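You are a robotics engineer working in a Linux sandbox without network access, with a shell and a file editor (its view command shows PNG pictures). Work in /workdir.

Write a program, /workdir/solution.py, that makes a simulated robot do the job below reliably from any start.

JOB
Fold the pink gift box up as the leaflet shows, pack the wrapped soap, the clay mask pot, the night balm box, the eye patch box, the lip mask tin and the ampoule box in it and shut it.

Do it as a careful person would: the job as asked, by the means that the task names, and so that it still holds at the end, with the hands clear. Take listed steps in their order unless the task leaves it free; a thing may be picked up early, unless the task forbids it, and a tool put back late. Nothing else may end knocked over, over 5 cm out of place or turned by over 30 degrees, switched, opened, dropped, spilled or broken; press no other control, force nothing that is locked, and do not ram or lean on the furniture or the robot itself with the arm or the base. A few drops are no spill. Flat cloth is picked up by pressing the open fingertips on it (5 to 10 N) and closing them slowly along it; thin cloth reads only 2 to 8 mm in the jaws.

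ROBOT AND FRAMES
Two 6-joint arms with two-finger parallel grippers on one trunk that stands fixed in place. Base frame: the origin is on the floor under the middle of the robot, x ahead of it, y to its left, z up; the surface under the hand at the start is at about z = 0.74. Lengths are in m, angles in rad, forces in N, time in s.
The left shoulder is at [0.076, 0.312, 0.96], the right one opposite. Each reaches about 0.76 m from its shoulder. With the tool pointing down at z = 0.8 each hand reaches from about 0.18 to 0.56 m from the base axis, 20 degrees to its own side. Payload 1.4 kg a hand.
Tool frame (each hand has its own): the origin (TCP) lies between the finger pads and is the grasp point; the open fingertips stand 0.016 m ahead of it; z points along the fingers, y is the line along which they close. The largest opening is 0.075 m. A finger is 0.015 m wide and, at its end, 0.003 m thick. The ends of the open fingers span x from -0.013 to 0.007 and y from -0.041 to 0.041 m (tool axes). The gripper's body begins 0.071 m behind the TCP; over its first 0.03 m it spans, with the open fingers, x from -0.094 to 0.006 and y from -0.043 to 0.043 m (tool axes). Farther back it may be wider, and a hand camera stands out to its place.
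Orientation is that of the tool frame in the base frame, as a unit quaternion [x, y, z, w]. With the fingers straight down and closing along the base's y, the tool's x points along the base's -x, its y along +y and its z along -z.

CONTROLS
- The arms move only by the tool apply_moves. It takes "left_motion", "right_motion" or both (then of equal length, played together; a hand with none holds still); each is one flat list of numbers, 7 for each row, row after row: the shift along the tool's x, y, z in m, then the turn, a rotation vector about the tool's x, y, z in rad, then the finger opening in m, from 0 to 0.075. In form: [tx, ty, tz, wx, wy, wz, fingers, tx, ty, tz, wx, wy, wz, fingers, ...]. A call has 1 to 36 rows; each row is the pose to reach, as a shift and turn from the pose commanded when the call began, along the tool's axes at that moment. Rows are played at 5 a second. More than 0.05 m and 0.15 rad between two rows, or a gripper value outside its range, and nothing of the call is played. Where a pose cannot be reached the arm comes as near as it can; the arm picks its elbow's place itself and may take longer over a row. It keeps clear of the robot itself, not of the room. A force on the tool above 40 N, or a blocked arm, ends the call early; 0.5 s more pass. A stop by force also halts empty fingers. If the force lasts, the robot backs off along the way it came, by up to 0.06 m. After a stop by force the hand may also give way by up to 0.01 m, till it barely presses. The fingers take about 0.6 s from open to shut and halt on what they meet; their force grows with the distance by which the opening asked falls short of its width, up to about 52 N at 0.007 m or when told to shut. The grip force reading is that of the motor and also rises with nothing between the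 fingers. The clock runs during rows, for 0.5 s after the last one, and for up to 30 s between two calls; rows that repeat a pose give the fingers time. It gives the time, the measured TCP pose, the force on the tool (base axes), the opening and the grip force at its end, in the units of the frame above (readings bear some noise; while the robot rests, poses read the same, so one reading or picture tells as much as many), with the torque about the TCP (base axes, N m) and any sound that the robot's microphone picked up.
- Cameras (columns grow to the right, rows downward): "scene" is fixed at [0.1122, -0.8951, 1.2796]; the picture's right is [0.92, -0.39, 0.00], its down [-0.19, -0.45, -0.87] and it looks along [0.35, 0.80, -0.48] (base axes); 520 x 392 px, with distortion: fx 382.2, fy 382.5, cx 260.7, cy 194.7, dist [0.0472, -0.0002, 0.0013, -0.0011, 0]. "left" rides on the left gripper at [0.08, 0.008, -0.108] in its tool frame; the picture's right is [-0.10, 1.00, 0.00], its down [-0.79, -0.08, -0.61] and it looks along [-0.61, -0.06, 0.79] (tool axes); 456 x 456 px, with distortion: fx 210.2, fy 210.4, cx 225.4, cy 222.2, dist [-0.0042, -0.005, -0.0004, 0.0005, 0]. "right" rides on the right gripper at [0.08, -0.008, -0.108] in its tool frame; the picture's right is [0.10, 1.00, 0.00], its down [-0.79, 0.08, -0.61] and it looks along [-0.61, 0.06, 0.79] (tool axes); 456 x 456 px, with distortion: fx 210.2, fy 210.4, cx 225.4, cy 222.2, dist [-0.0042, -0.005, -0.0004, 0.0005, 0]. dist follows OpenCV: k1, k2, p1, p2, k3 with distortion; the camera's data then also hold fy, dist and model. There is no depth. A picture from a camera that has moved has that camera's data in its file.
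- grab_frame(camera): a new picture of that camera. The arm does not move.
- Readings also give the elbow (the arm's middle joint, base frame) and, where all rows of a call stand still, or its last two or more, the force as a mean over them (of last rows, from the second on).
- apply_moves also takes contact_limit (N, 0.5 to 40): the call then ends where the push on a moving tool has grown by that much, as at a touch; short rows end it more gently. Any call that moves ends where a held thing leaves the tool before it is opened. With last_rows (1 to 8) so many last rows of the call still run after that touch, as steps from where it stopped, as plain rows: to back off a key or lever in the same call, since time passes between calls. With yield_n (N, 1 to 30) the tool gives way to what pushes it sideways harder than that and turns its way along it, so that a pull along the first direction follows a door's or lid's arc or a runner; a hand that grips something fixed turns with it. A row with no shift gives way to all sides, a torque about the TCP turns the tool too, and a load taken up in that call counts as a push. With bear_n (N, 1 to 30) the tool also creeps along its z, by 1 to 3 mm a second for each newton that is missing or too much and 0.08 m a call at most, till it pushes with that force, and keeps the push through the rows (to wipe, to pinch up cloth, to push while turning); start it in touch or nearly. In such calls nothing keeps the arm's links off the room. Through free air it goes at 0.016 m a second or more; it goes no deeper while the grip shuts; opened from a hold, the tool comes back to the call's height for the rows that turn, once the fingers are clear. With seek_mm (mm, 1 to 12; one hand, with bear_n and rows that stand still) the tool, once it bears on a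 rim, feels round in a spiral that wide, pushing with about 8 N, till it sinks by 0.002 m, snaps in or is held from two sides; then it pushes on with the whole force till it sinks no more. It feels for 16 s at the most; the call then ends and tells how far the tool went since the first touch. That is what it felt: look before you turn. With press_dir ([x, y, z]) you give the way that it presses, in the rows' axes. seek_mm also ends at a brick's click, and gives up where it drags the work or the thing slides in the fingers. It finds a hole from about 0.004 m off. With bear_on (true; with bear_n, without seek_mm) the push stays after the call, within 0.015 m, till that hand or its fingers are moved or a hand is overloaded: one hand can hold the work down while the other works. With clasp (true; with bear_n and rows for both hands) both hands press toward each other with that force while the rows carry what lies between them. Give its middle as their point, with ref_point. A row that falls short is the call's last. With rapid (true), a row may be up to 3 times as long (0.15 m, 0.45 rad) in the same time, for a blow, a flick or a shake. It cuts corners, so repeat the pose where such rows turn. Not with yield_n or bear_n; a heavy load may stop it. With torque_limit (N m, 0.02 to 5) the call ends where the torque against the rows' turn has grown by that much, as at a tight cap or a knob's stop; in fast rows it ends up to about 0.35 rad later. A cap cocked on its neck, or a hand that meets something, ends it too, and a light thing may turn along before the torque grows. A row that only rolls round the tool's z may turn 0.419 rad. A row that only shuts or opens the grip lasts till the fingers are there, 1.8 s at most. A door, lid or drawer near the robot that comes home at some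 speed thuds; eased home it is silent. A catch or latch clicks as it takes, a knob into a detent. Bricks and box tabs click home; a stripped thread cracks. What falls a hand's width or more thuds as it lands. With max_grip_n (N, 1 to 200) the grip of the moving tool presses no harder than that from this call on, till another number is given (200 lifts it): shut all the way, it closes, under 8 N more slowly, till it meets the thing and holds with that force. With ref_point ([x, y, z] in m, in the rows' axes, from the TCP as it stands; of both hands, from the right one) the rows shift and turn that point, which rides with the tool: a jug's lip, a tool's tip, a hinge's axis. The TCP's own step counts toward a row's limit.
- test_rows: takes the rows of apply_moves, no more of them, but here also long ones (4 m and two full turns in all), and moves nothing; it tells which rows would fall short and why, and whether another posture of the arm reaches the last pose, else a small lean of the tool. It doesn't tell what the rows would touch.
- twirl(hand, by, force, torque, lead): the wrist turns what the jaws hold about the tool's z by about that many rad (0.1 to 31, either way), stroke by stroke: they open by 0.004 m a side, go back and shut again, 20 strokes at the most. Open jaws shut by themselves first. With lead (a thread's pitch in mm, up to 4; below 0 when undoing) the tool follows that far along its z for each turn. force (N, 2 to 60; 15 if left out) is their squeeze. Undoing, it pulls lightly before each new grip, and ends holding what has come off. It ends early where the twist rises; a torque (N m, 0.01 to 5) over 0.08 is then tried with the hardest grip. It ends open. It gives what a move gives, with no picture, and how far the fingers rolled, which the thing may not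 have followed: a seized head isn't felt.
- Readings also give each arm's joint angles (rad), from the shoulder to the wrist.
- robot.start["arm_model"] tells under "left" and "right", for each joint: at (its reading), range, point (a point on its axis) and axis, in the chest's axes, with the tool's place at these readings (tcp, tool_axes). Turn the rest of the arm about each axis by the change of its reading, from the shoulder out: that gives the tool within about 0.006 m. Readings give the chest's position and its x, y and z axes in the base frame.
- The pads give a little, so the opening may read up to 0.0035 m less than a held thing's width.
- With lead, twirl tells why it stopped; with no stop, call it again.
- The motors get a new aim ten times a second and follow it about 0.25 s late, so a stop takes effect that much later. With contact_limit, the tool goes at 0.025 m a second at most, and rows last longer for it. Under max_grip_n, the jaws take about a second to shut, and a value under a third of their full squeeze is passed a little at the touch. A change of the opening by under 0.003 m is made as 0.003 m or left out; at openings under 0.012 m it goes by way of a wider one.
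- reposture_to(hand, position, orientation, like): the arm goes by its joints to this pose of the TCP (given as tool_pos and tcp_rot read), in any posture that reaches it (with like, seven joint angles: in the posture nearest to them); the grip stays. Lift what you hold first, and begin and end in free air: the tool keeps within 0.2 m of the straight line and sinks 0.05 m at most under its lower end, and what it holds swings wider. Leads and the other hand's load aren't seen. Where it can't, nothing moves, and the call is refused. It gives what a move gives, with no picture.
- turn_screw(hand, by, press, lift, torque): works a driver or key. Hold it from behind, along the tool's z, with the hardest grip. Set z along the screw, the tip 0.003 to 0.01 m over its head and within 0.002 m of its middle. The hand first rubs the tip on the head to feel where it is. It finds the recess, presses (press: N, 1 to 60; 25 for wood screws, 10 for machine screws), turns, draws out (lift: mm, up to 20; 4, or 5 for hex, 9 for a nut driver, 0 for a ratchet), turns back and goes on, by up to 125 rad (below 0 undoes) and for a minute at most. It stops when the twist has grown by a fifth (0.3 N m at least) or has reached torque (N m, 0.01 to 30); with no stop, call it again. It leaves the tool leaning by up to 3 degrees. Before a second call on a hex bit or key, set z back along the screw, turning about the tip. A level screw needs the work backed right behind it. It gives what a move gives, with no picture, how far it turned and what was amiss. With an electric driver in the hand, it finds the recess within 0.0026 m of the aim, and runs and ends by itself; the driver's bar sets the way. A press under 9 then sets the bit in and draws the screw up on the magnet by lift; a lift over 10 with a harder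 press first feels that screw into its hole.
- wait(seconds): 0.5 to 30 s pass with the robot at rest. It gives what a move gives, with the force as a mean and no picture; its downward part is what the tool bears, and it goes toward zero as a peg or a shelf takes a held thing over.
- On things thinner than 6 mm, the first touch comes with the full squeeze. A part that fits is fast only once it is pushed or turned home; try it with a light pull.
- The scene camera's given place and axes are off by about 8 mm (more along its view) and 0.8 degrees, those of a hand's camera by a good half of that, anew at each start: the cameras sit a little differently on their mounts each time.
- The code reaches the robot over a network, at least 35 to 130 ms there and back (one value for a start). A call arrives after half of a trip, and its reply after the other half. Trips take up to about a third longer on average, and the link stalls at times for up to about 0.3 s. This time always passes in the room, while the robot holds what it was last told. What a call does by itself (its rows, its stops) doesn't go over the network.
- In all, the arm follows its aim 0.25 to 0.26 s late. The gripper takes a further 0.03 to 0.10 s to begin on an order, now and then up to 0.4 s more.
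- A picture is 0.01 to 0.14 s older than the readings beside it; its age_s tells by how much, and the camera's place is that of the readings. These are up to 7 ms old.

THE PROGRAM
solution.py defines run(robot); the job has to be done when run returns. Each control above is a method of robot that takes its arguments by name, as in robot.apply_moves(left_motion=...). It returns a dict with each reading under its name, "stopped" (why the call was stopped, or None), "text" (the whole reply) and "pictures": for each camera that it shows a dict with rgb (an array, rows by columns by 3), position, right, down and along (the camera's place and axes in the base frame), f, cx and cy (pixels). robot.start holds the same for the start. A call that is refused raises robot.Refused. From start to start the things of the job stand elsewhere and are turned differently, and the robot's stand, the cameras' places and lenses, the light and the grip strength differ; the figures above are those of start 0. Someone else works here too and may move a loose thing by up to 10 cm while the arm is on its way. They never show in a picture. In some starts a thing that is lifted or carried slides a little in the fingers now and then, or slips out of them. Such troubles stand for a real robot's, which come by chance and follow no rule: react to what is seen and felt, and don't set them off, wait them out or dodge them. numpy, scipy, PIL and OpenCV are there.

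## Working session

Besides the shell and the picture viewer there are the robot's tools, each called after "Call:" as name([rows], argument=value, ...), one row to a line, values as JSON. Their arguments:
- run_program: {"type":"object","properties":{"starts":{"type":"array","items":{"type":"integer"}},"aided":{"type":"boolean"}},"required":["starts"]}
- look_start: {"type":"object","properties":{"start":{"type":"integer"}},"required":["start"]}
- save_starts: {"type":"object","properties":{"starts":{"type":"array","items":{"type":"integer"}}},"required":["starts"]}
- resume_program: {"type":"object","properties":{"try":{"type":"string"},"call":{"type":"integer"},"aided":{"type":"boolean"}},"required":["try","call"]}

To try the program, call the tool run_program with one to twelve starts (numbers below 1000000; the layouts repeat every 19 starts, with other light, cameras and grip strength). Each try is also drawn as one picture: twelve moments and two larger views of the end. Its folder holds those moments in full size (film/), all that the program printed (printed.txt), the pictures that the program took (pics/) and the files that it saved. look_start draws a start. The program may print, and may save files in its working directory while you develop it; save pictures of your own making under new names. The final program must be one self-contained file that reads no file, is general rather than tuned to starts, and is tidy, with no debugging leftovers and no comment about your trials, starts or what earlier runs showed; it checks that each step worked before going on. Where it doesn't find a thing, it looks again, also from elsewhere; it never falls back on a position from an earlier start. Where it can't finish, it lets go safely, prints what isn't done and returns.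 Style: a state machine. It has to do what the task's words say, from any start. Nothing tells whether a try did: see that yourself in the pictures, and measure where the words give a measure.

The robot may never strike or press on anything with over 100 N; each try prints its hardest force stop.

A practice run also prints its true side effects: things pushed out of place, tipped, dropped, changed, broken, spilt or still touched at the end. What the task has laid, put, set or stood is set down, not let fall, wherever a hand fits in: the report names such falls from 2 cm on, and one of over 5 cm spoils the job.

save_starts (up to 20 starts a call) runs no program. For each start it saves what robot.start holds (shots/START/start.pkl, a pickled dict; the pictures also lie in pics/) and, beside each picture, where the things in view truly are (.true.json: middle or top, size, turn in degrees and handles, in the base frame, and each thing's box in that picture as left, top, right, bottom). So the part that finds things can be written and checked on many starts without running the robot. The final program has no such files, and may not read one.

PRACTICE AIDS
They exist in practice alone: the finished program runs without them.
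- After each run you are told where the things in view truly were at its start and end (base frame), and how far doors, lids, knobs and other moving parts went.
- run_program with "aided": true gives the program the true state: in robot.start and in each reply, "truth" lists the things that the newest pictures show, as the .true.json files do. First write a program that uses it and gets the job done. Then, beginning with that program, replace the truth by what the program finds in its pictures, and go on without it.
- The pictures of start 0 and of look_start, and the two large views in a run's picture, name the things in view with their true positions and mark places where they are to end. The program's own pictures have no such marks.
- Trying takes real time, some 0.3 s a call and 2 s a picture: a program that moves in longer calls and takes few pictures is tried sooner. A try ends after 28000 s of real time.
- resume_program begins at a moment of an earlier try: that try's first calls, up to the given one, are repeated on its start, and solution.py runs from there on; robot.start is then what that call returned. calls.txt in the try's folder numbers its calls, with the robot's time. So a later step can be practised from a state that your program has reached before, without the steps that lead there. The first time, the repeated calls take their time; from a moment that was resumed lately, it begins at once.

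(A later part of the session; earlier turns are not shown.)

```bash
cd /workdir; wc -l dev/p*.py; cat dev/p9z_job.py; cat dev/y.sh; cat /tmp/e.py
```

```text
   171 dev/p1_core.py
   143 dev/p2_box.py
   265 dev/p3_see.py
   186 dev/p4_know.py
   326 dev/p5_arm.py
   100 dev/p5_room.py
   383 dev/p6_rig.py
   320 dev/p7_fold.py
   430 dev/p8_wall.py
   356 dev/p9_pack.py
   121 dev/p9z_job.py
  2801 total


# ---------------------------------------------------------------- the job

SIDES = ("near", "far")
EARS = [f"{side} {end} ear" for end in ("front", "back") for side in SIDES]


class Job:
    """The state machine. Each state judges by what was last seen whether its part is done. If it
    is, it names the next state; if not, it makes one stroke, whose outcome is looked at."""

    STATES = (("find the box", "survey", 4),        # its part, its method, its turns at most
              ("raise the sides", "sides", 30),
              ("fold the ears in", "ears", 24),
              ("fold the front wall over", "front_wall", 30),
              ("fold the lid's wings and flap", "lid_tabs", 40),
              ("raise the back wall", "back_wall", 5),
              ("pack the goods", "pack", 45),
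              ("shut the lid", "shut", 6))

    def __init__(self, robot):
        self.rig = Rig(robot)
        self.packer = Packer(self.rig)
        self.waiting, self.turns = list(self.STATES), 0

    def run(self):
        while self.waiting and self.turns <= self.waiting[0][2]:
            self.take_turn()
        self.rig.let_go()
        left = ", ".join(part for part, _, _ in self.waiting)
        print(f"Not done: {left}." if left else "The box is packed and shut.")

    def take_turn(self):
        part, state, _ = self.waiting[0]
        try:
            self.rig.review()
            if getattr(self, state)():
                self.waiting, self.turns = self.waiting[1:], 0
                return
        except Exception as trouble:
            print(f"{part}: {trouble}")
            self.rig.let_go()
            if self.rig.room and not self.rig.unseen:
                self.rig.unseen = self.rig.right, Stroke()
        self.turns += 1

    def angle(self, name):
        return raised(self.rig.box, name)

    def lifted(self, name, least, stroke):
        """Whether a panel's edge is high enough for a stroke, which needs more once it has failed."""
        return self.angle(name) > least + 3 * min(self.rig.tries[stroke.__name__, name], 3)

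    @staticmethod
    def need(made):
        if not made:
            raise Trouble("there is no room for the next stroke")

    def survey(self):
        rig = self.rig
        for hand in HANDS:                  # the fingers show how each camera sits
            rig.view(hand)
        view = rig.view("scene")
        if not rig.estimate.find(view):
            raise Trouble("the box isn't in sight")
        rig.estimate.update([view])
        rig.look(rig.right)
        view.correct(rig.estimate.mean[ERRORS["scene"]])
        rig.room = Room(view, rig.box)
        rig.look(rig.left, (0.0, 0.12))
        return True

    def sides(self):
        for name in SIDES:
            if self.angle(name) < 78:
                return self.need(scoop_side(self.rig, name) if self.lifted(name, 11, Scoop)
                                 else claw_up(self.rig, name))
        return True

    def ears(self):
        for name in EARS:
            if self.angle(name) < 68:
                return self.need(fork_ear(self.rig, name))
            if "back" in name and self.angle(name) < 87:
                return self.need(squeeze_ear(self.rig, name))
        return True

    def front_wall(self):
        wall, bend = self.angle("front"), self.angle("inner")
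        if wall > 80 and (bend > 165 or latched(self.rig)):
            for name in ("top", "inner"):
                self.rig.estimate.assume(name, math.pi / 2, 0.03)
            return True
        return self.need(tuck_front(self.rig) if wall > 20 and bend > 50
                         else lift_front(self.rig) if bend > 70
                         else scoop_inner(self.rig) if self.lifted("inner", 11, Scoop)
                         else claw_up(self.rig, "inner"))

    def lid_tabs(self):
        for name, least, lasts in (("near wing", 87, (136, 126, 116)),
                                   ("far wing", 87, (136, 126, 116)), ("flap", 43, (108, 98))):
            angle = self.angle(name)
            if angle < least:
                return self.need(clamp_down(self.rig, name) if angle > 55
                                 else self.lifted(name, 17, Pinch) and swing_up(self.rig, name, *lasts)
                                 or claw_up(self.rig, name))
        return True

    def back_wall(self):
        return self.angle("back") + self.angle("lid") > 12 or self.need(hoist_back(self.rig))

    def pack(self):
        return self.packer.step()

    def shut(self):
        return self.angle("back") + self.angle("lid") > 172 or self.need(shut_lid(self.rig))


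def run(robot):
    Job(robot).run()
#!/bin/bash
# usage: y.sh < experiment  (all tidy parts + harness + main(rig))
cd /workdir; cat dev/p[1-9]*_*.py dev/x_dev.py - > solution.py; python3 -m py_compile solution.py
MAXT=2600
MAXFAIL=4
```

```bash
cd /workdir; cat dev/p8_wall.py
```

```text
# ---------------------------------------------------------------- the ears and the front wall

PITCHES = (0, 12, -12, 24, -24)


class Fork(Stroke):
    """The fingers straddle an ear from above, and the wrist rolls it round its crease."""
    LAST = 148

    def __init__(self, box, name, side, lean):
        wall = PANELS[name].parent
        self.first = math.degrees(box.folds[name])
        self.loose = Crease(box, name)
        self.held = Crease(box.folded({wall: math.radians(90 - lean)}), name)
        self.righting = -0.009 * (UP + Crease(box, wall).out)     # pulls the side upright
        self.side = side                # 1 with the camera towards the ear's tip
        self.expect(name, 0, 120)

    def pose(self, degrees, crease=None):
        crease = crease or self.held
        down = -self.held.axis * np.sign(self.held.axis[2])
        return tool_at(crease.at(0.035 + 0.008 * self.side, degrees),
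                       axes(down, self.side * self.held.way(degrees)))

    def hover(self):
        return shifted(self.pose(self.first, self.loose), 0.07 * UP), 0.04

    def poses(self):
        return [self.hover()[0], self.pose(self.first, self.loose), shifted(self.pose(85), 0.07 * UP),
                *map(self.pose, np.linspace(self.first, self.LAST, 4)[1:])]

    def play(self, arm):
        arm.move(self.pose(self.first, self.loose), step=0.02, hold=1)
        arm.settle(0.003)
        arm.move((self.pose(self.first), 0.012), step=0.004)
        arm.move(*map(self.pose, np.linspace(self.first, self.LAST, 18)), width=0.004, hold=6)
        arm.move(*map(self.pose, np.linspace(self.LAST, 85, 8)[1:]))
        arm.move(width=0, max_grip_n=5)
        arm.move(shifted(arm.goal, self.righting), step=0.004, hold=1)
        arm.move(width=0.025, max_grip_n=200)
        arm.move(shifted(arm.goal, 0.07 * UP))


def fork_ear(rig, name):
    return perform(rig, lambda box, *kind: Fork(box, name, *kind),
                   {(side, lean): 0.2 * lean for side in (1, -1) for lean in (5, 12)}, rig.holds())


class Squeeze(Stroke):
    """One finger backs a side from outside, and the other one lays its ear flat against it."""
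    RADIUS = 0.034                      # of the place where the inner finger pushes

    def __init__(self, box, name, side, pitch):
        self.crease = Crease(box.folded({PANELS[name].parent: math.pi / 2}), name)
        self.first = math.degrees(box.folds[name]) - 20
        self.axes = axes(-UP, -side * self.crease.out) @ turn([0, 1, 0], math.radians(pitch))
        top = np.array([0.007 if side > 0 else -0.021, 0.0, TIP[2] - 0.019])
        self.lead = -self.axes @ (top - TIP) @ self.crease.out     # of the edge that meets the ear
        self.expect(name, 50, 115)

    def pose(self, angle, outer=0.002):
        out, inner, _ = self.RADIUS * heading(angle)
        point = (self.crease.point + (out + self.lead * min(1, (180 - angle) / 45)) * self.crease.out
                 + (inner - outer) / 2 * self.crease.up + 0.005 * UP)
        return tool_at(point, self.axes), max(inner + outer, 0.0)

    def hover(self):
        T, width = self.pose(self.first, 0.014)
        return shifted(T, 0.075 * UP), width

    def path(self):
        return [self.pose(a, np.interp(a, [90, 120, 180], [0.01, 0.002, 0.0]))
                for a in np.linspace(self.first, 180, 14)]

    def poses(self):
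        return [T for T, _ in [self.hover(), self.pose(self.first, 0.014)] + self.path()[::-6]]

    def play(self, arm):
        arm.move(self.pose(self.first, 0.014), step=0.025, hold=1)
        arm.settle(0.003)
        arm.move(*self.path(), hold=5, max_grip_n=12)
        T, width = self.pose(65, 0.012)
        arm.move(*self.path()[:3:-1], (T, width), shifted(T, 0.075 * UP), max_grip_n=200)


def squeeze_ear(rig, name):
    return perform(rig, lambda box, *kind: Squeeze(box, name, *kind),
                   {(side, pitch): 0.1 * abs(pitch) + 3 * (side < 0) for side in (1, -1)
                    for pitch in (0, 15, -15, 28, -28)}, rig.holds())


def back_pins(rig):
    return rig.holds([("floor", -0.055)])


def scoop_inner(rig):
    return perform(rig, lambda box, *kind: Scoop(box, "inner", *kind), kinds_of((15, 7), PITCHES),
                   back_pins(rig))


def strip(wall, bend, radius):
    """A place on the inner wall, as (outward, up) from the front wall's crease, for an angle of
    the front wall and of the inner wall against it."""
    return (0.056 * heading(wall) + radius * heading(wall + bend))[:2]


class Lift(Stroke):
    """The fingers pinch the standing inner wall and draw the front wall up by it."""
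    watched, outcomes = (0.0, 0.08), [choices(6.0, front=(0, 60), inner=(45, 100))]

    def __init__(self, box, side, lean, pitch):
        self.crease = Crease(box, "front", side * (0.012 + 0.0005 * pitch))
        self.side, self.lean, self.pitch = side, lean, pitch
        self.wall = raised(box, "front")
        self.slant = min(self.wall + raised(box, "inner"), 90 + lean)

    def pose(self, wall, slant):
        out, up = strip(wall, slant - wall, 0.036)
        return tool_at(self.crease.point + out * self.crease.out + up * UP,
                       self.crease.grip(slant, self.side, self.pitch))

    def hover(self):
        return shifted(self.pose(self.wall, self.slant), 0.06 * UP), 0.04

    def path(self):
        return list(map(self.pose, np.linspace(self.wall, 66, 10),
                        np.linspace(self.slant, 90 + self.lean, 10)))

    def retreat(self):
        end = self.pose(38, 90 + self.lean)
        return [end, shifted(end, -0.045 * end[:3, 2])]

    def poses(self):
        return [self.hover()[0], *self.path()[::3], self.retreat()[1]]

    def play(self, arm):
        arm.move(self.path()[0], step=0.02, hold=1)
        arm.settle(0.003)
        arm.move(width=0, hold=2, max_grip_n=20)
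        arm.move(*self.path(), hold=4)
        low, away = self.retreat()
        arm.move(low, step=0.012)
        arm.move(width=0.04, hold=1, max_grip_n=200)
        arm.move(away)


def lift_front(rig):
    return perform(rig, Lift, kinds_of((25, 15, 6), PITCHES), back_pins(rig))


def latched(rig):
    """Whether both of the inner wall's tabs were heard to click home."""
    return rig.heard.count("click") > 1


class Tuck(Stroke):
    """The open hand leans over the front wall. The outer finger raises the wall and backs it,
    while the inner one folds the inner wall down over the ears. Then the hand holds the double
    wall together, and the other one presses its ridge down till the tabs click into the floor."""
    LEAN = 45
    watched = (0.0, 0.05)
    outcomes = [[folds | {"top": 0.25} for folds in choices(7.0, front=(20, 90), inner=(50, 110))]
                + [dict.fromkeys(("front", "inner", "top"), math.pi / 2)]]

    def __init__(self, box, side, pitch, aside, hold_pitch):
        self.crease = Crease(box, "front", side * (0.012 + 0.0005 * pitch))
        self.side, self.pitch, self.first = side, pitch, raised(box, "front")
        crease = Crease(box, "front", aside)
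        self.holding = tool_at(crease.point - 0.0024 * crease.out + 0.024 * UP,
                               crease.grip(90, side, hold_pitch))

    def pose(self, outer, lean, width):
        """With the outer fingertip at a place, as (outward, up) from the crease."""
        point = self.crease.point + outer[0] * self.crease.out + outer[1] * UP
        return tool_at(point, self.crease.grip(90 - lean, self.side, self.pitch),
                       [0.0015, -self.side * width / 2, TIP[2]]), width

    def hover(self, height=0.09):
        out, up = strip(self.first, 0, 0)
        return self.pose((out + 0.016, max(up - 0.018, 0.011) + height), self.LEAN, OPEN)

    def raising(self):
        return [self.pose(0.043 * heading(self.first + t * (90 - self.first)) + [0.005 * (1 - t), 0, 0],
                          self.LEAN + 7 * t, OPEN) for t in np.linspace(0, 1, 7)]

    def poised(self, off):
        """With the front wall upright, and the inner fingertip over the inner wall."""
        return self.pose((off, 0.043), self.LEAN + 7, 0.046)

    def tucking(self, bend, off):
        inner = strip(90, bend, 0.032)
        outer = np.array([0.0, np.interp(bend, [60, 90, 120, 150], [0.043, 0.036, 0.03, 0.024])])
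        lean = math.degrees(math.atan2(inner[1] - outer[1], 1e-6 + outer[0] - inner[0]))
        return self.pose(outer + [off, 0], np.clip(lean, 0, self.LEAN),
                         float(np.linalg.norm(inner - outer)))

    def poses(self):
        return [T for T, _ in (self.hover(), self.hover(0), self.raising()[-1], self.tucking(110, 0),
                               self.tucking(165, 0))] + [shifted(self.holding, 0.06 * UP), self.holding]

    def fold(self, arm, off):
        """Close on the two walls, and give way again if the inner one sticks."""
        arm.move(self.poised(off), step=0.004, hold=1, max_grip_n=200)
        arm.settle(0.002)
        arm.move(self.tucking(80, off), step=0.005, hold=1)
        arm.settle(0.002)
        for bend in (100, 115, 130, 145, 160, 180):
            arm.move(self.tucking(bend, off), step=0.005, hold=1, max_grip_n=20)
            if arm.get("gripper_width") > arm.width + 0.009:
                arm.move(self.tucking(110, off), self.tucking(80, off), step=0.008, max_grip_n=200)
                return False
        return True

    def latch(self, arm, press):
        rig, other = arm.rig, arm.other
        arm.move(self.holding, width=0.014, step=0.015, hold=1, max_grip_n=200)
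        arm.settle(0.002)
        arm.move(width=0, hold=2, max_grip_n=10)
        other.lift_off()
        rig.join(other, rig.place @ press.poses[1], press.width)
        for aside in (0.0, 0.005, -0.005):
            T = shifted(rig.place @ press.poses[0], aside * self.crease.out)
            with contextlib.suppress(Halt):
                other.bear(T, carry(T, TIP), 30.0)
                arm.move(width=0.012, hold=2, max_grip_n=200)
            arm.move(width=0, hold=2, max_grip_n=10)
            other.lift_off()
            if latched(rig):
                break

    def play(self, arm, press):
        arm.rig.heard = ""
        arm.move(self.hover(0), step=0.02, hold=1)
        arm.settle(0.002)
        arm.move(*self.raising(), hold=1)
        if any(self.fold(arm, off) for off in (0.001, 0.0, -0.002, 0.003)):
            arm.move(width=0, hold=2, max_grip_n=40)
            self.latch(arm, press)
            arm.move(width=0.04, hold=2, max_grip_n=200)
            arm.move(shifted(arm.goal, 0.06 * UP))
        else:
            arm.move(self.poised(0), *self.raising()[::-1], self.hover(0), self.hover())


def ridge_presses(rig):
    """The ways to press on the front wall's ridge, with the fingertips staggered across it."""
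    found = []
    for u, across, half, pitch in itertools.product(
            (-0.075, -0.05, 0.05, 0.075), (20, 35, 50, -20, -35, -50), (90, 270), (0, 15, -15)):
        T = tool_at([u, 0.071, TABLE + 0.056], upright(half + across, pitch))
        found += [Way(arm, [T, shifted(T, 0.045 * UP)], 0.1 * abs(pitch), beside=slice(-1, None),
                      width=0.008 / abs(heading(across)[1]) - PAD) for arm in rig.arms.values()]
    return found


def tuck_front(rig):
    return perform(rig, Tuck, {(side, pitch, aside, held): 0.1 * abs(pitch) + 0.03 * abs(held)
                               for side in (1, -1) for pitch in PITCHES for aside in (0.06, -0.06)
                               for held in (0, 25 * side * np.sign(-aside))},
                   back_pins(rig), ridge_presses(rig))


# ---------------------------------------------------------------- the lid

class Hoist(Stroke):
    """The fingers pinch a wing, which turns between them, and raise the lid and the back wall."""
    watched, outcomes = (0.0, -0.08), [choices(5.0, back=(0, 70), lid=(-10, 20))]

    def __init__(self, box, wing, pitch, last):
        self.box, self.wing, sign = box, wing, PANELS[wing].out[0]
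        self.first, self.last = raised(box, "back"), last
        self.spot = [sign * 0.1235, -0.2405, 0.0]
        self.axes = (box.frame()[:3, :3] @ turn([0, 1, 0], sign * (math.pi / 2 - box.folds[wing]))
                     @ upright(-90, pitch))

    def pose(self, back, lift=0.0):
        T = self.box.folded({"back": math.radians(back)}).frames()[self.wing]
        return tool_at(carry(T, self.spot) + lift * UP, self.axes, [0.001, 0.0, 0.009])

    def hover(self):
        return self.pose(self.first, 0.07), 0.04

    def poses(self):
        return [self.hover()[0], self.pose(self.first), self.pose(40, 0.055), self.pose(self.last)]

    def play(self, arm):
        arm.move(self.pose(self.first, 0.03), hold=1)
        arm.settle()
        arm.move(self.pose(self.first), step=0.015, hold=1)
        arm.move(width=0, hold=2, max_grip_n=4)
        arm.move(*[self.pose(a, 0.005) for a in np.linspace(self.first, self.last, 18)], hold=3)
        arm.move(*[self.pose(a, 0.005) for a in np.linspace(self.last, 40, 9)])
        arm.move(width=0.016, hold=1, max_grip_n=200)
        arm.move(shifted(arm.goal, -0.05 * self.axes[:, 2]))


def hoist_back(rig):
    return perform(rig, Hoist, {(wing, pitch, last): 0.1 * abs(pitch) + 0.25 * (82 - last)
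                                for wing in ("far wing", "near wing") for pitch in (0, 12, -12, 22)
                                for last in (82, 72, 62)},
                   rig.holds([("floor", 0.02), ("floor", 0.04)], [{"back": math.radians(78)}]),
                   arms=[rig.right])


class Nudge:
    """The shut fingers lean over the front wall. They back the box, and then push the flap in."""

    def __init__(self, box, side, pitch):
        self.crease, self.side, self.pitch = Crease(box, "front"), side, pitch

    def at(self, v, z, slant=60):
        return tool_at(self.crease.point + (v - 0.0745) * self.crease.out + z * UP,
                       self.crease.grip(slant, self.side, self.pitch), [0.0015, self.side * PAD, TIP[2]])

    def on(self, gape, fold, clear=0.0):
        """For the angle by which the lid is still open, and that of the flap."""
        v, z, _ = (0.142 * heading(gape) + 0.029 * heading(gape - fold)
                   + clear * heading(gape - fold + 90) + [-0.0765, 0.052, 0.0])
        return self.at(v, z)

    def poses(self):
        return [self.at(0.078, 0.032, 46), self.at(0.115, 0.04, 46), self.at(0.125, 0.14),
                self.on(30, 45, 0.045), self.at(0.054, 0.068)]


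class Shut(Stroke):
    """The shut fingers get behind the lid's end and stand it up. Then they go down to its hinge and
    astride it: one backs the back wall, and the other lowers the lid while the other hand pushes
    the flap in."""
    LEAN, GAPE = 38, 30
    watched = (0.0, -0.03)
    outcomes = [choices(5.0, back=(0, 90), lid=(0, 95)), choices(5.0, flap=(10, 95))]

    def __init__(self, box, side, pitch):
        self.crease, self.side, self.pitch = Crease(box, "back"), side, pitch
        back, lid = raised(box, "back"), raised(box, "lid")
        self.stay = 30.0 * (back + lid > 70)
        self.stages = [(min(back + 0.87 * (slant - back - lid), 90), slant,
                        np.interp(slant, [60, 100], [0.012, 0.025]))
                       for slant in np.arange(back + lid, 108, 4) if back + lid < 90]
        back, slant, _ = self.stages[-1] if self.stages else (back, back + lid, None)
        lid, depth = slant - back, np.interp(back, [70, 88], [0.118, 0.097])
        self.stages += [(angle, angle + lid, depth) for angle in np.linspace(back, 90, 6)]
        self.stages += [(90, slant, 0.097) for slant in np.linspace(90 + lid, 178 - self.GAPE, 6)]

    def held(self, point, width):
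        """With the front fingertip at a point."""
        return tool_at(point, self.crease.grip(90 - self.LEAN, self.side, self.pitch),
                       [0.0015, self.side * width / 2, TIP[2]]), width

    def behind(self, back, slant, depth, clear=0.0):
        """For the angles of the back wall and of the lid over the table, that far from its end."""
        edge, along = self.crease.at(0.052, back), max(slant, 90 - self.LEAN)
        point = (edge + 0.142 * self.crease.way(slant) - depth * self.crease.way(along)
                 + (PAD + clear) * self.crease.way(along - 90))
        return self.held(point, np.clip(1.6 * (point[2] - TABLE - 0.015), 0, OPEN) * (depth > 0.05))

    def astride(self, gape, width=0.058):
        """For the angle by which the lid is still open."""
        return self.held(self.crease.point - 0.047 * self.crease.out
                         + (0.0528 + 0.047 * math.tan(math.radians(gape))) * UP, width)

    def hover(self):
        T, width = self.behind(*self.stages[0], 0.022)
        return shifted(T, -0.07 * T[:3, 2]), width

    def poses(self):
        rows = [self.hover(), self.behind(*self.stages[0], 0.022),
                *(self.behind(*stage) for stage in self.stages[:-11:3]),
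                *(self.astride(gape) for gape in (55, self.GAPE, -10))]
        return [T for T, _ in rows]

    def play(self, arm, aid):
        rig, other = arm.rig, arm.other
        backing, low, high, over, _ = Nudge(rig.box, *aid.kind).poses()
        rig.join(other, high, 0.0)
        other.move(low, shifted(backing, -0.012 * self.crease.out), step=0.02, hold=1)
        other.settle(0.002)
        other.move(backing, step=0.006)
        arm.move(self.behind(*self.stages[0], 0.022), step=0.025, hold=1)
        arm.settle(0.003)
        arm.move(*[self.behind(*stage) for stage in self.stages], step=0.015)
        arm.move(self.astride(self.GAPE), step=0.005, hold=1)
        other.move(low, high, over, step=0.025, hold=1)
        rig.estimate.assume("back", math.radians(89), 0.03)
        rig.estimate.assume("lid", math.radians(90 - self.GAPE), 0.1)
        lag = 0.0                       # by how much the lid stands higher than is asked for
        for _ in range(3):
            rig.estimate.loosen(0.05, "flap")
            with contextlib.suppress(Trouble):
                rig.glance(other, [choices(2.0, lid=(42, 78))])
            gape = 180 - raised(rig.box, "back") - raised(rig.box, "lid")
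            before, self.crease = self.crease, Crease(rig.box, "back")
            if abs(gape - self.GAPE) < 3.5 and np.linalg.norm(self.crease.point - before.point) < 0.005:
                break
            lag += 0.7 * (gape - self.GAPE)
            arm.move(self.astride(self.GAPE - lag), step=0.005, hold=1)
            gape = self.GAPE + 0.3 * (gape - self.GAPE)
        self.close(arm, Nudge(rig.box, *aid.kind), gape, lag)

    def close(self, arm, nudge, gape, lag):
        other, fold = arm.other, raised(arm.rig.box, "flap")
        more = 0.002 * np.clip(arm.rig.tries["Shut", "back", "lid"] - 2, 0, 2)     # after tries that failed
        other.move(nudge.on(gape, fold, 0.02), hold=1)
        other.settle()
        other.move(*[nudge.on(gape, angle) for angle in np.linspace(fold + 7, 110, 5)],
                   step=0.008, hold=1)
        other.settle()
        for gape, v, z in ((24, 0.053, 0.079), (18, 0.054, 0.068), (13, 0.058, 0.06)):
            arm.move(self.astride(gape - lag))
            other.move(nudge.at(v - more, z), step=0.008, hold=1)
            other.settle(0.002)
        arm.move(self.astride(6 - lag), hold=1)
        other.move(nudge.at(0.09, 0.075), nudge.at(0.12, 0.1), step=0.015)
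        free = arm.get("force")[2]
        for gape in range(0, -21, -5):
            arm.move(self.astride(gape - lag), step=0.004, hold=1)
            if arm.get("force")[2] > max(free, 3) + 6:
                break
        arm.move(self.astride(0, 0.07), self.astride(55, 0.07), step=0.015)


def shut_lid(rig):
    kinds = {(side, pitch): 0.1 * abs(pitch) for side in (1, -1) for pitch in (0, -15, -28)}
    nudges = [Way(rig.left, Nudge(rig.model, side, pitch).poses(), 0.1 * abs(pitch),
                  kind=(side, pitch), beside=slice(-2, None))
              for side in (1, -1) for pitch in (0, 15, -15, 28, -28)]
    return perform(rig, Shut, kinds, aids=nudges, arms=[rig.right])
```

```bash
cd /workdir; cat dev/p7_fold.py
```

```text
# ---------------------------------------------------------------- strokes

PAD = 0.003                             # thickness of a fingertip
SQUEEZE = 10.0                          # N with which it holds the edge
PRESS = 19.0                            # N with which the claw stands on the card
PULL = 5.0                              # N with which it draws the edge towards the crease


def raised(box, name):
    """The angle at which a panel's edge stands over its crease."""
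    return math.degrees(box.folds[name] + (box.folds["top"] if name == "inner" else 0))


def edge_crease(box, name, between_ears):
    """A panel's crease, at the place where a hand takes its edge."""
    return Crease(box, name, between_ears if name == "inner"
                  else -0.015 * PANELS[name].axis[1] * ("wing" in name))


def kinds_of(leans, pitches):
    """Ways to hold a hand at a crease and what speaks against them: its side, lean and pitch."""
    return {(side, lean, pitch): 0.2 * abs(lean - leans[0]) + 0.1 * abs(pitch)
            for side in (1, -1) for lean in leans for pitch in pitches}


class Stroke:
    """A hand's work on the box. hover gives the pose and the opening from which it begins, poses
    its farthest poses, and play does it. Afterwards the box is looked at from over the watched
    point, where each group of outcomes lists the ways that some creases may stand."""
    footing = [(0.0, 0.0, 0.0)]         # points that have to be over the table
    elbow = 0.0
    stay = 0.0                          # what speaks against moving the box for it
    watched, outcomes = (0.0, 0.0), ()

    def expect(self, name, low, high):
        """The stroke leaves a crease between two angles."""
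        panel = PANELS[name]
        self.watched = panel.hinge[:2] * [0.33, 0.85]
        self.outcomes = [choices(3.0, **{name: (low, high)})]


def perform(rig, plan, kinds, pins=None, aids=None, arms=None):
    """Make the best of some kinds of a stroke that plan gives for a box and a kind. Meanwhile the
    other hand holds the box down by one of the pins, and helps by one of the aids, if any are
    given. It tells whether there was room for that."""
    strokes = {kind: plan(rig.model, *kind) for kind in kinds}
    ways = [Way(arm, stroke.poses(), kinds[kind], kind=kind, elbow=stroke.elbow)
            for kind, stroke in strokes.items() for arm in arms or rig.arms.values()]
    groups, stroke = [group for group in (pins, aids) if group is not None], strokes[ways[0].kind]
    deed = (type(stroke).__name__, *stroke.outcomes[0][0])
    unrest = max(rig.tries[deed] - 1, 0)
    for way in itertools.chain(ways, *groups):          # what keeps failing is tried in other ways
        way.cost += min(2 * unrest, 8) * rig.dice.random()
    team = rig.station(ways, groups, stroke.footing, 1.5 * unrest - stroke.stay)
    rig.tries[deed] += 2                                # a stroke that breaks off counts double
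    if not team:
        return False
    way, *helps = team
    arm, stroke = way.arm, plan(rig.box, *way.kind)
    rig.unseen = arm, stroke
    if pins:
        rig.pin(helps[0], 15.0)
        rig.join(arm, *stroke.hover())
    else:
        rig.clear_for(arm, rig.place @ way.poses)
        rig.reach(arm, *stroke.hover())
    rig.glance(arm)
    plan(rig.box, *way.kind).play(arm, *helps[1 if pins else 0:])
    if pins:
        rig.unpin(helps[0])
    rig.tries[deed] -= 1
    return True


class Claw(Stroke):
    """The hand as a claw for a panel that lies flat: one fingertip stands on the card inside the
    crease, and the other takes the panel's edge by friction and brings it up as the hand rolls."""

    def __init__(self, box, name, side, pitch, roll, elbow):
        self.crease = edge_crease(box, name, side * (0.025 + 0.001 * pitch))
        self.side, self.pitch, self.roll, self.elbow = side, pitch, roll, elbow
        self.inset, self.flat = OPEN - self.crease.length - 0.009, raised(box, name) < 5
        self.footing = [self.crease.at(-0.03, 0), self.crease.at(self.crease.length + 0.015, 0)]
        self.rims = box.rims(*[panel for panel in PANELS if {name, panel} <= {*lineage(panel)}
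                               or panel in lineage(name)])
        self.expect(name, 0, raised(box, name) + 40)

    def sole(self, width, share):
        """A point between the inner fingertip (share 0) and the outer one (1), tool frame."""
        return np.array([0.0015 - 0.0055 * np.sign(self.pitch),
                         self.side * (width / 2 + PAD) * (1 - 2 * share), 0.016])

    def pose(self, roll, width=OPEN, share=0.0, place=None):
        if place is None:
            place = self.crease.at(-self.inset - PAD, 0)
        return tool_at(place, self.crease.grip(90 + roll, self.side, self.pitch),
                       self.sole(width, share))

    def hover(self):
        return shifted(self.pose(0), 0.07 * UP), OPEN

    def poses(self):
        return [self.pose(0), self.hover()[0], self.pose(self.roll, 0.06)]

    def fits(self, roll):
        """Whether the hand keeps clear of the other panels."""
        return not touches([self.pose(0), self.pose(roll, 0.06)], 0.07, self.rims, 0.005)

    def press(self, arm, rolls, share, opening=None, force=PRESS, pull=0.0, **options):
        """Roll about the point that the hand stands on, wherever that has got to."""
        now = arm.get("gripper_width")
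        place = carry(arm.tool(), self.sole(now, share))
        arm.move(*[arm.pressing(self.pose(roll, opening or now, share, place), place,
                                force * UP + pull * min(roll / 25, 1) * (self.crease.out + 0.5 * UP))
                   for roll in rolls], turn_step=0.149, **options)
        arm.keep(None, force)

    def bite(self, arm):
        """Close till the fingers stall on the edge."""
        for over in (-0.002, -0.006, -0.01):
            arm.move(width=self.inset + self.crease.length + over, hold=2, max_grip_n=25)
            if arm.get("grip_force") > 9:
                break

    def play(self, arm):
        last = max(r for r in range(self.roll, 49)
                   if r == self.roll or self.fits(r) and arm.reaches(self.pose(r, 0.06)))
        inward = unit((arm.kin.base - self.crease.point) * [1, 1, 0]) @ self.crease.out
        roll = (-1.0 if self.flat else 1.7) + inward                        # the arm gives way
        arm.touch(self.pose(roll))
        arm.trim = np.zeros(3)
        self.press(arm, [roll], 0.4 * self.flat)
        arm.feel(self.sole(OPEN, 0), TABLE + CARD)
        self.bite(arm)
        self.press(arm, [roll + 6], 0, width=self.crease.length - 0.002, max_grip_n=SQUEEZE)
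        self.press(arm, np.linspace(roll + 6, last, 7)[1:], 0,
                   pull=np.interp(inward, [-0.85, -0.5, 0.5], [0.0, 0.8 * PULL, PULL]))
        down = arm.tool()[:3, 2]
        roll = math.degrees(math.atan2(down @ self.crease.out, -down[2]))
        arm.width = arm.get("gripper_width")
        self.press(arm, [roll], 0, OPEN, 8, width=OPEN, max_grip_n=200)
        arm.trim, place = np.zeros(3), carry(arm.tool(), self.sole(OPEN, 0))
        arm.move(self.pose(roll, place=place + 0.012 * UP), self.pose(0, place=place + 0.08 * UP),
                 step=0.02)


def claw_up(rig, name):
    """Bring a flat panel's edge off the table, with as long a roll as there is room for."""
    return perform(rig, lambda box, *kind: Claw(box, name, *kind),
                   {(side, pitch, roll, elbow): cost + (pitch < 0) + 6 * (side < 0)
                    for roll, elbow, cost in ((40, 1.15, 0), (31, 1.05, 3), (26, 0.85, 9))
                    for pitch in (8, -8) for side in (1, -1)
                    if Claw(rig.model, name, side, pitch, roll, elbow).fits(roll) or roll < 30},
                   arms=[rig.right])


class Pinch(Stroke):
    """The hand holds a panel by its faces, over its edge, and swings it about the crease."""
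    LIFT = 0.005                        # the crease is held a little off the table

    def __init__(self, box, name, side, pitch, last):
        self.crease, self.angle = edge_crease(box, name, 0.0), raised(box, name)
        self.side, self.pitch, self.last = side, pitch, last
        self.first = float(np.clip(52 + self.angle, 55, max(self.angle, 80)))
        edge = self.crease.at(self.crease.length, self.angle)
        room = (edge[2] - TABLE - 0.003) / self.crease.way(self.first)[2]
        self.depth = min(room - 0.006 * abs(math.sin(math.radians(pitch))), 0.02)
        self.footing = [self.crease.at(-0.02, 0)]
        self.expect(name, 0, 100)

    def pose(self, angle, lift=0.0, aside=0.0):
        """With the panel's edge between the fingers, at an angle of the panel."""
        R = self.crease.grip(max(angle, self.first), self.side, self.pitch)
        edge = self.crease.at(self.crease.length, angle) + lift * UP
        return tool_at(edge - self.depth * self.crease.way(max(angle, self.first))
                       + aside * R[:, 1] * self.side, R)

    def approach(self):
        """Over the edge and round it, with the outer finger just clear of it."""
        T = self.pose(self.angle, aside=0.008)
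        ends = carry(T, [[x, y, TIP[2]] for x in (-0.004, 0.007) for y in (-0.025, 0.025)])
        T = shifted(T, UP * max(TABLE + 0.003 - ends[:, 2].min(), 0.0))
        return [shifted(T, 0.075 * UP), shifted(T, 0.015 * UP - 0.012 * T[:3, 2]), T]

    def hover(self):
        return self.approach()[0], 0.044

    def poses(self):
        return self.approach() + [self.pose(a, self.LIFT)
                                  for a in np.linspace(self.first, self.last, 5)]

    def play(self, arm):
        _, near, T = self.approach()
        arm.move(near, hold=1)
        arm.settle()
        arm.move(T, step=0.01)
        arm.move((self.pose(self.angle), 0.018), step=0.004)
        arm.move(width=0, hold=2, max_grip_n=12)
        angles = np.linspace(self.angle, self.last, int(abs(self.last - self.angle) / 8) + 2)
        arm.move(*[self.pose(a, self.LIFT * min(k / 3, 1)) for k, a in enumerate(angles)][1:],
                 hold=2, max_grip_n=35)
        rest = max(0.53 * self.last + 3, self.first)
        arm.move(*[self.pose(a, 0.5 * self.LIFT) for a in np.linspace(self.last, rest, 8)[1:]])
        arm.move(width=0.04, hold=1, max_grip_n=200)
        arm.move(shifted(arm.goal, 0.04 * self.crease.way(rest)))


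def swing_up(rig, name, *lasts):
    """Pinch a panel whose edge is off the table and fold it to the first of some angles that
    there is room for."""
    return perform(rig, lambda box, *kind: Pinch(box, name, *kind),
                   {(side, pitch, last): 0.2 * abs(pitch) + 5 * k for k, last in enumerate(lasts)
                    for side in (1, -1) for pitch in (0, 15, -15, 28, -28)}, arms=[rig.right])


class Clamp(Stroke):
    """One fingertip stands on the card behind a panel that is up, and the other one lays the
    panel down flat towards it."""
    RADIUS = 0.03                       # of the place where the outer fingertip pushes

    def __init__(self, box, name, side, pitch):
        self.crease, self.side, self.pitch = edge_crease(box, name, 0.0), side, pitch
        self.inset = self.crease.length + 0.007
        self.place = self.crease.at(-self.inset - PAD, 0)
        self.footing = [self.place]
        self.expect(name, 20, 110)

    def pose(self, roll, width, place):
        sole = [0.0015 - 0.0055 * np.sign(self.pitch), self.side * (width / 2 + PAD), TIP[2]]
        return tool_at(place, self.crease.grip(90 + roll, self.side, self.pitch), sole), width

    def at(self, angle, place):
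        """With the outer fingertip on the panel at an angle of it."""
        out, up, _ = self.RADIUS * heading(angle) + [self.inset, 0, 0]
        return self.pose(math.degrees(math.atan2(up, out)), math.hypot(out, up), place)

    def poses(self):
        T = self.pose(7, OPEN, self.place)[0]
        return [shifted(T, 0.014 * self.crease.out + z * UP) for z in (0.08, 0.011)] + [T] + [
            self.at(angle, self.place)[0] for angle in (90, 125, 180)]

    def hover(self):
        return self.poses()[0], OPEN

    def play(self, arm):
        over, beside, T = self.poses()[:3]
        arm.move(beside, step=0.025)
        arm.bear(T, self.place, 10.0)
        place = self.place + (arm.tool()[2, 3] - T[2, 3]) * UP
        rows = [self.pose(20, OPEN, place)] + [self.at(a, place) for a in range(60, 186, 8)]
        path = [(arm.pressing(T, place, 10 * UP), width) for T, width in rows]
        arm.move(*path, hold=4, max_grip_n=200)
        arm.move(*path[::-1])
        arm.lift_off()
        arm.move(over)


def clamp_down(rig, name):
    return perform(rig, lambda box, *kind: Clamp(box, name, *kind),
                   {(side, pitch): 0.1 * abs(pitch) for side in (1, -1)
                    for pitch in (0, 12, -12, 24, -24)}, arms=[rig.right])


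class Scoop(Stroke):
    """The pad of one open finger takes a panel's edge, which is off the table, and carries it round
    the crease; past the upright, the fingertip presses the panel down."""

    def __init__(self, box, name, side, lean, pitch):
        self.crease = edge_crease(box, name, side * (0.012 + 0.0005 * pitch))
        self.side, self.axes = side, self.crease.grip(90 - lean, side, pitch)
        self.first, self.last = raised(box, name), 168 if name == "inner" else 172
        self.depth = min(self.crease.at(self.crease.length, self.first)[2] - TABLE - 0.004, 0.012)
        self.expect(name, 0, 110)
        self.outcomes += [choices(5.0, **{ear: (-25, 10)}) for ear, panel in PANELS.items()
                          if panel.parent == name and abs(box.folds[ear]) < 0.5]

    def pose(self, angle, push=0.0):
        crease = self.crease
        depth = np.interp(angle, [self.first, max(70, self.first + 1)], [self.depth, 0.012])
        return tool_at(crease.at(crease.length, angle) - depth * crease.way(max(angle, 90))
                       - push * crease.out, self.axes, [0.0015, -self.side * OPEN / 2, TIP[2]])

    def approach(self):
        return [shifted(self.pose(self.first, -0.012), z * UP) for z in (0.075, 0.006, 0.0)]

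    def hover(self):
        return self.approach()[0], OPEN

    def path(self, last):
        angles = np.linspace(self.first, last, int((last - self.first) / 7) + 2)
        pushes = np.interp(angles, [30, 60, 120, 160], [0.014, 0.008, 0.006, 0.0])
        return list(map(self.pose, angles, pushes))

    def retreat(self, last):
        """Let the panel come back to where it stays."""
        return [*map(self.pose, np.linspace(last, 88, 9)[1:]), self.pose(88, -0.006),
                shifted(self.pose(88, -0.006), 0.05 * UP)]

    def poses(self):
        return self.approach()[::2] + self.path(self.last)[::-5] + self.retreat(self.last)[-1:]

    def play(self, arm):
        _, near, down = self.approach()
        arm.move(near, step=0.025, hold=1)
        arm.settle()
        arm.move(down, self.path(150)[0], step=0.01, hold=1)
        arm.move(*self.path(150))
        for angle in np.linspace(150, self.last, 6)[1:]:
            arm.move(self.pose(angle))
            if arm.get("force")[2] > 20:
                break
        arm.move(hold=6)
        arm.move(*self.retreat(angle))


def scoop_side(rig, name):
    return perform(rig, lambda box, *kind: Scoop(box, name, *kind), kinds_of((15, 7), (0, 15, -15)),
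                   rig.holds(later=[{name: math.radians(a)} for a in (90, 125, 172)]))
```

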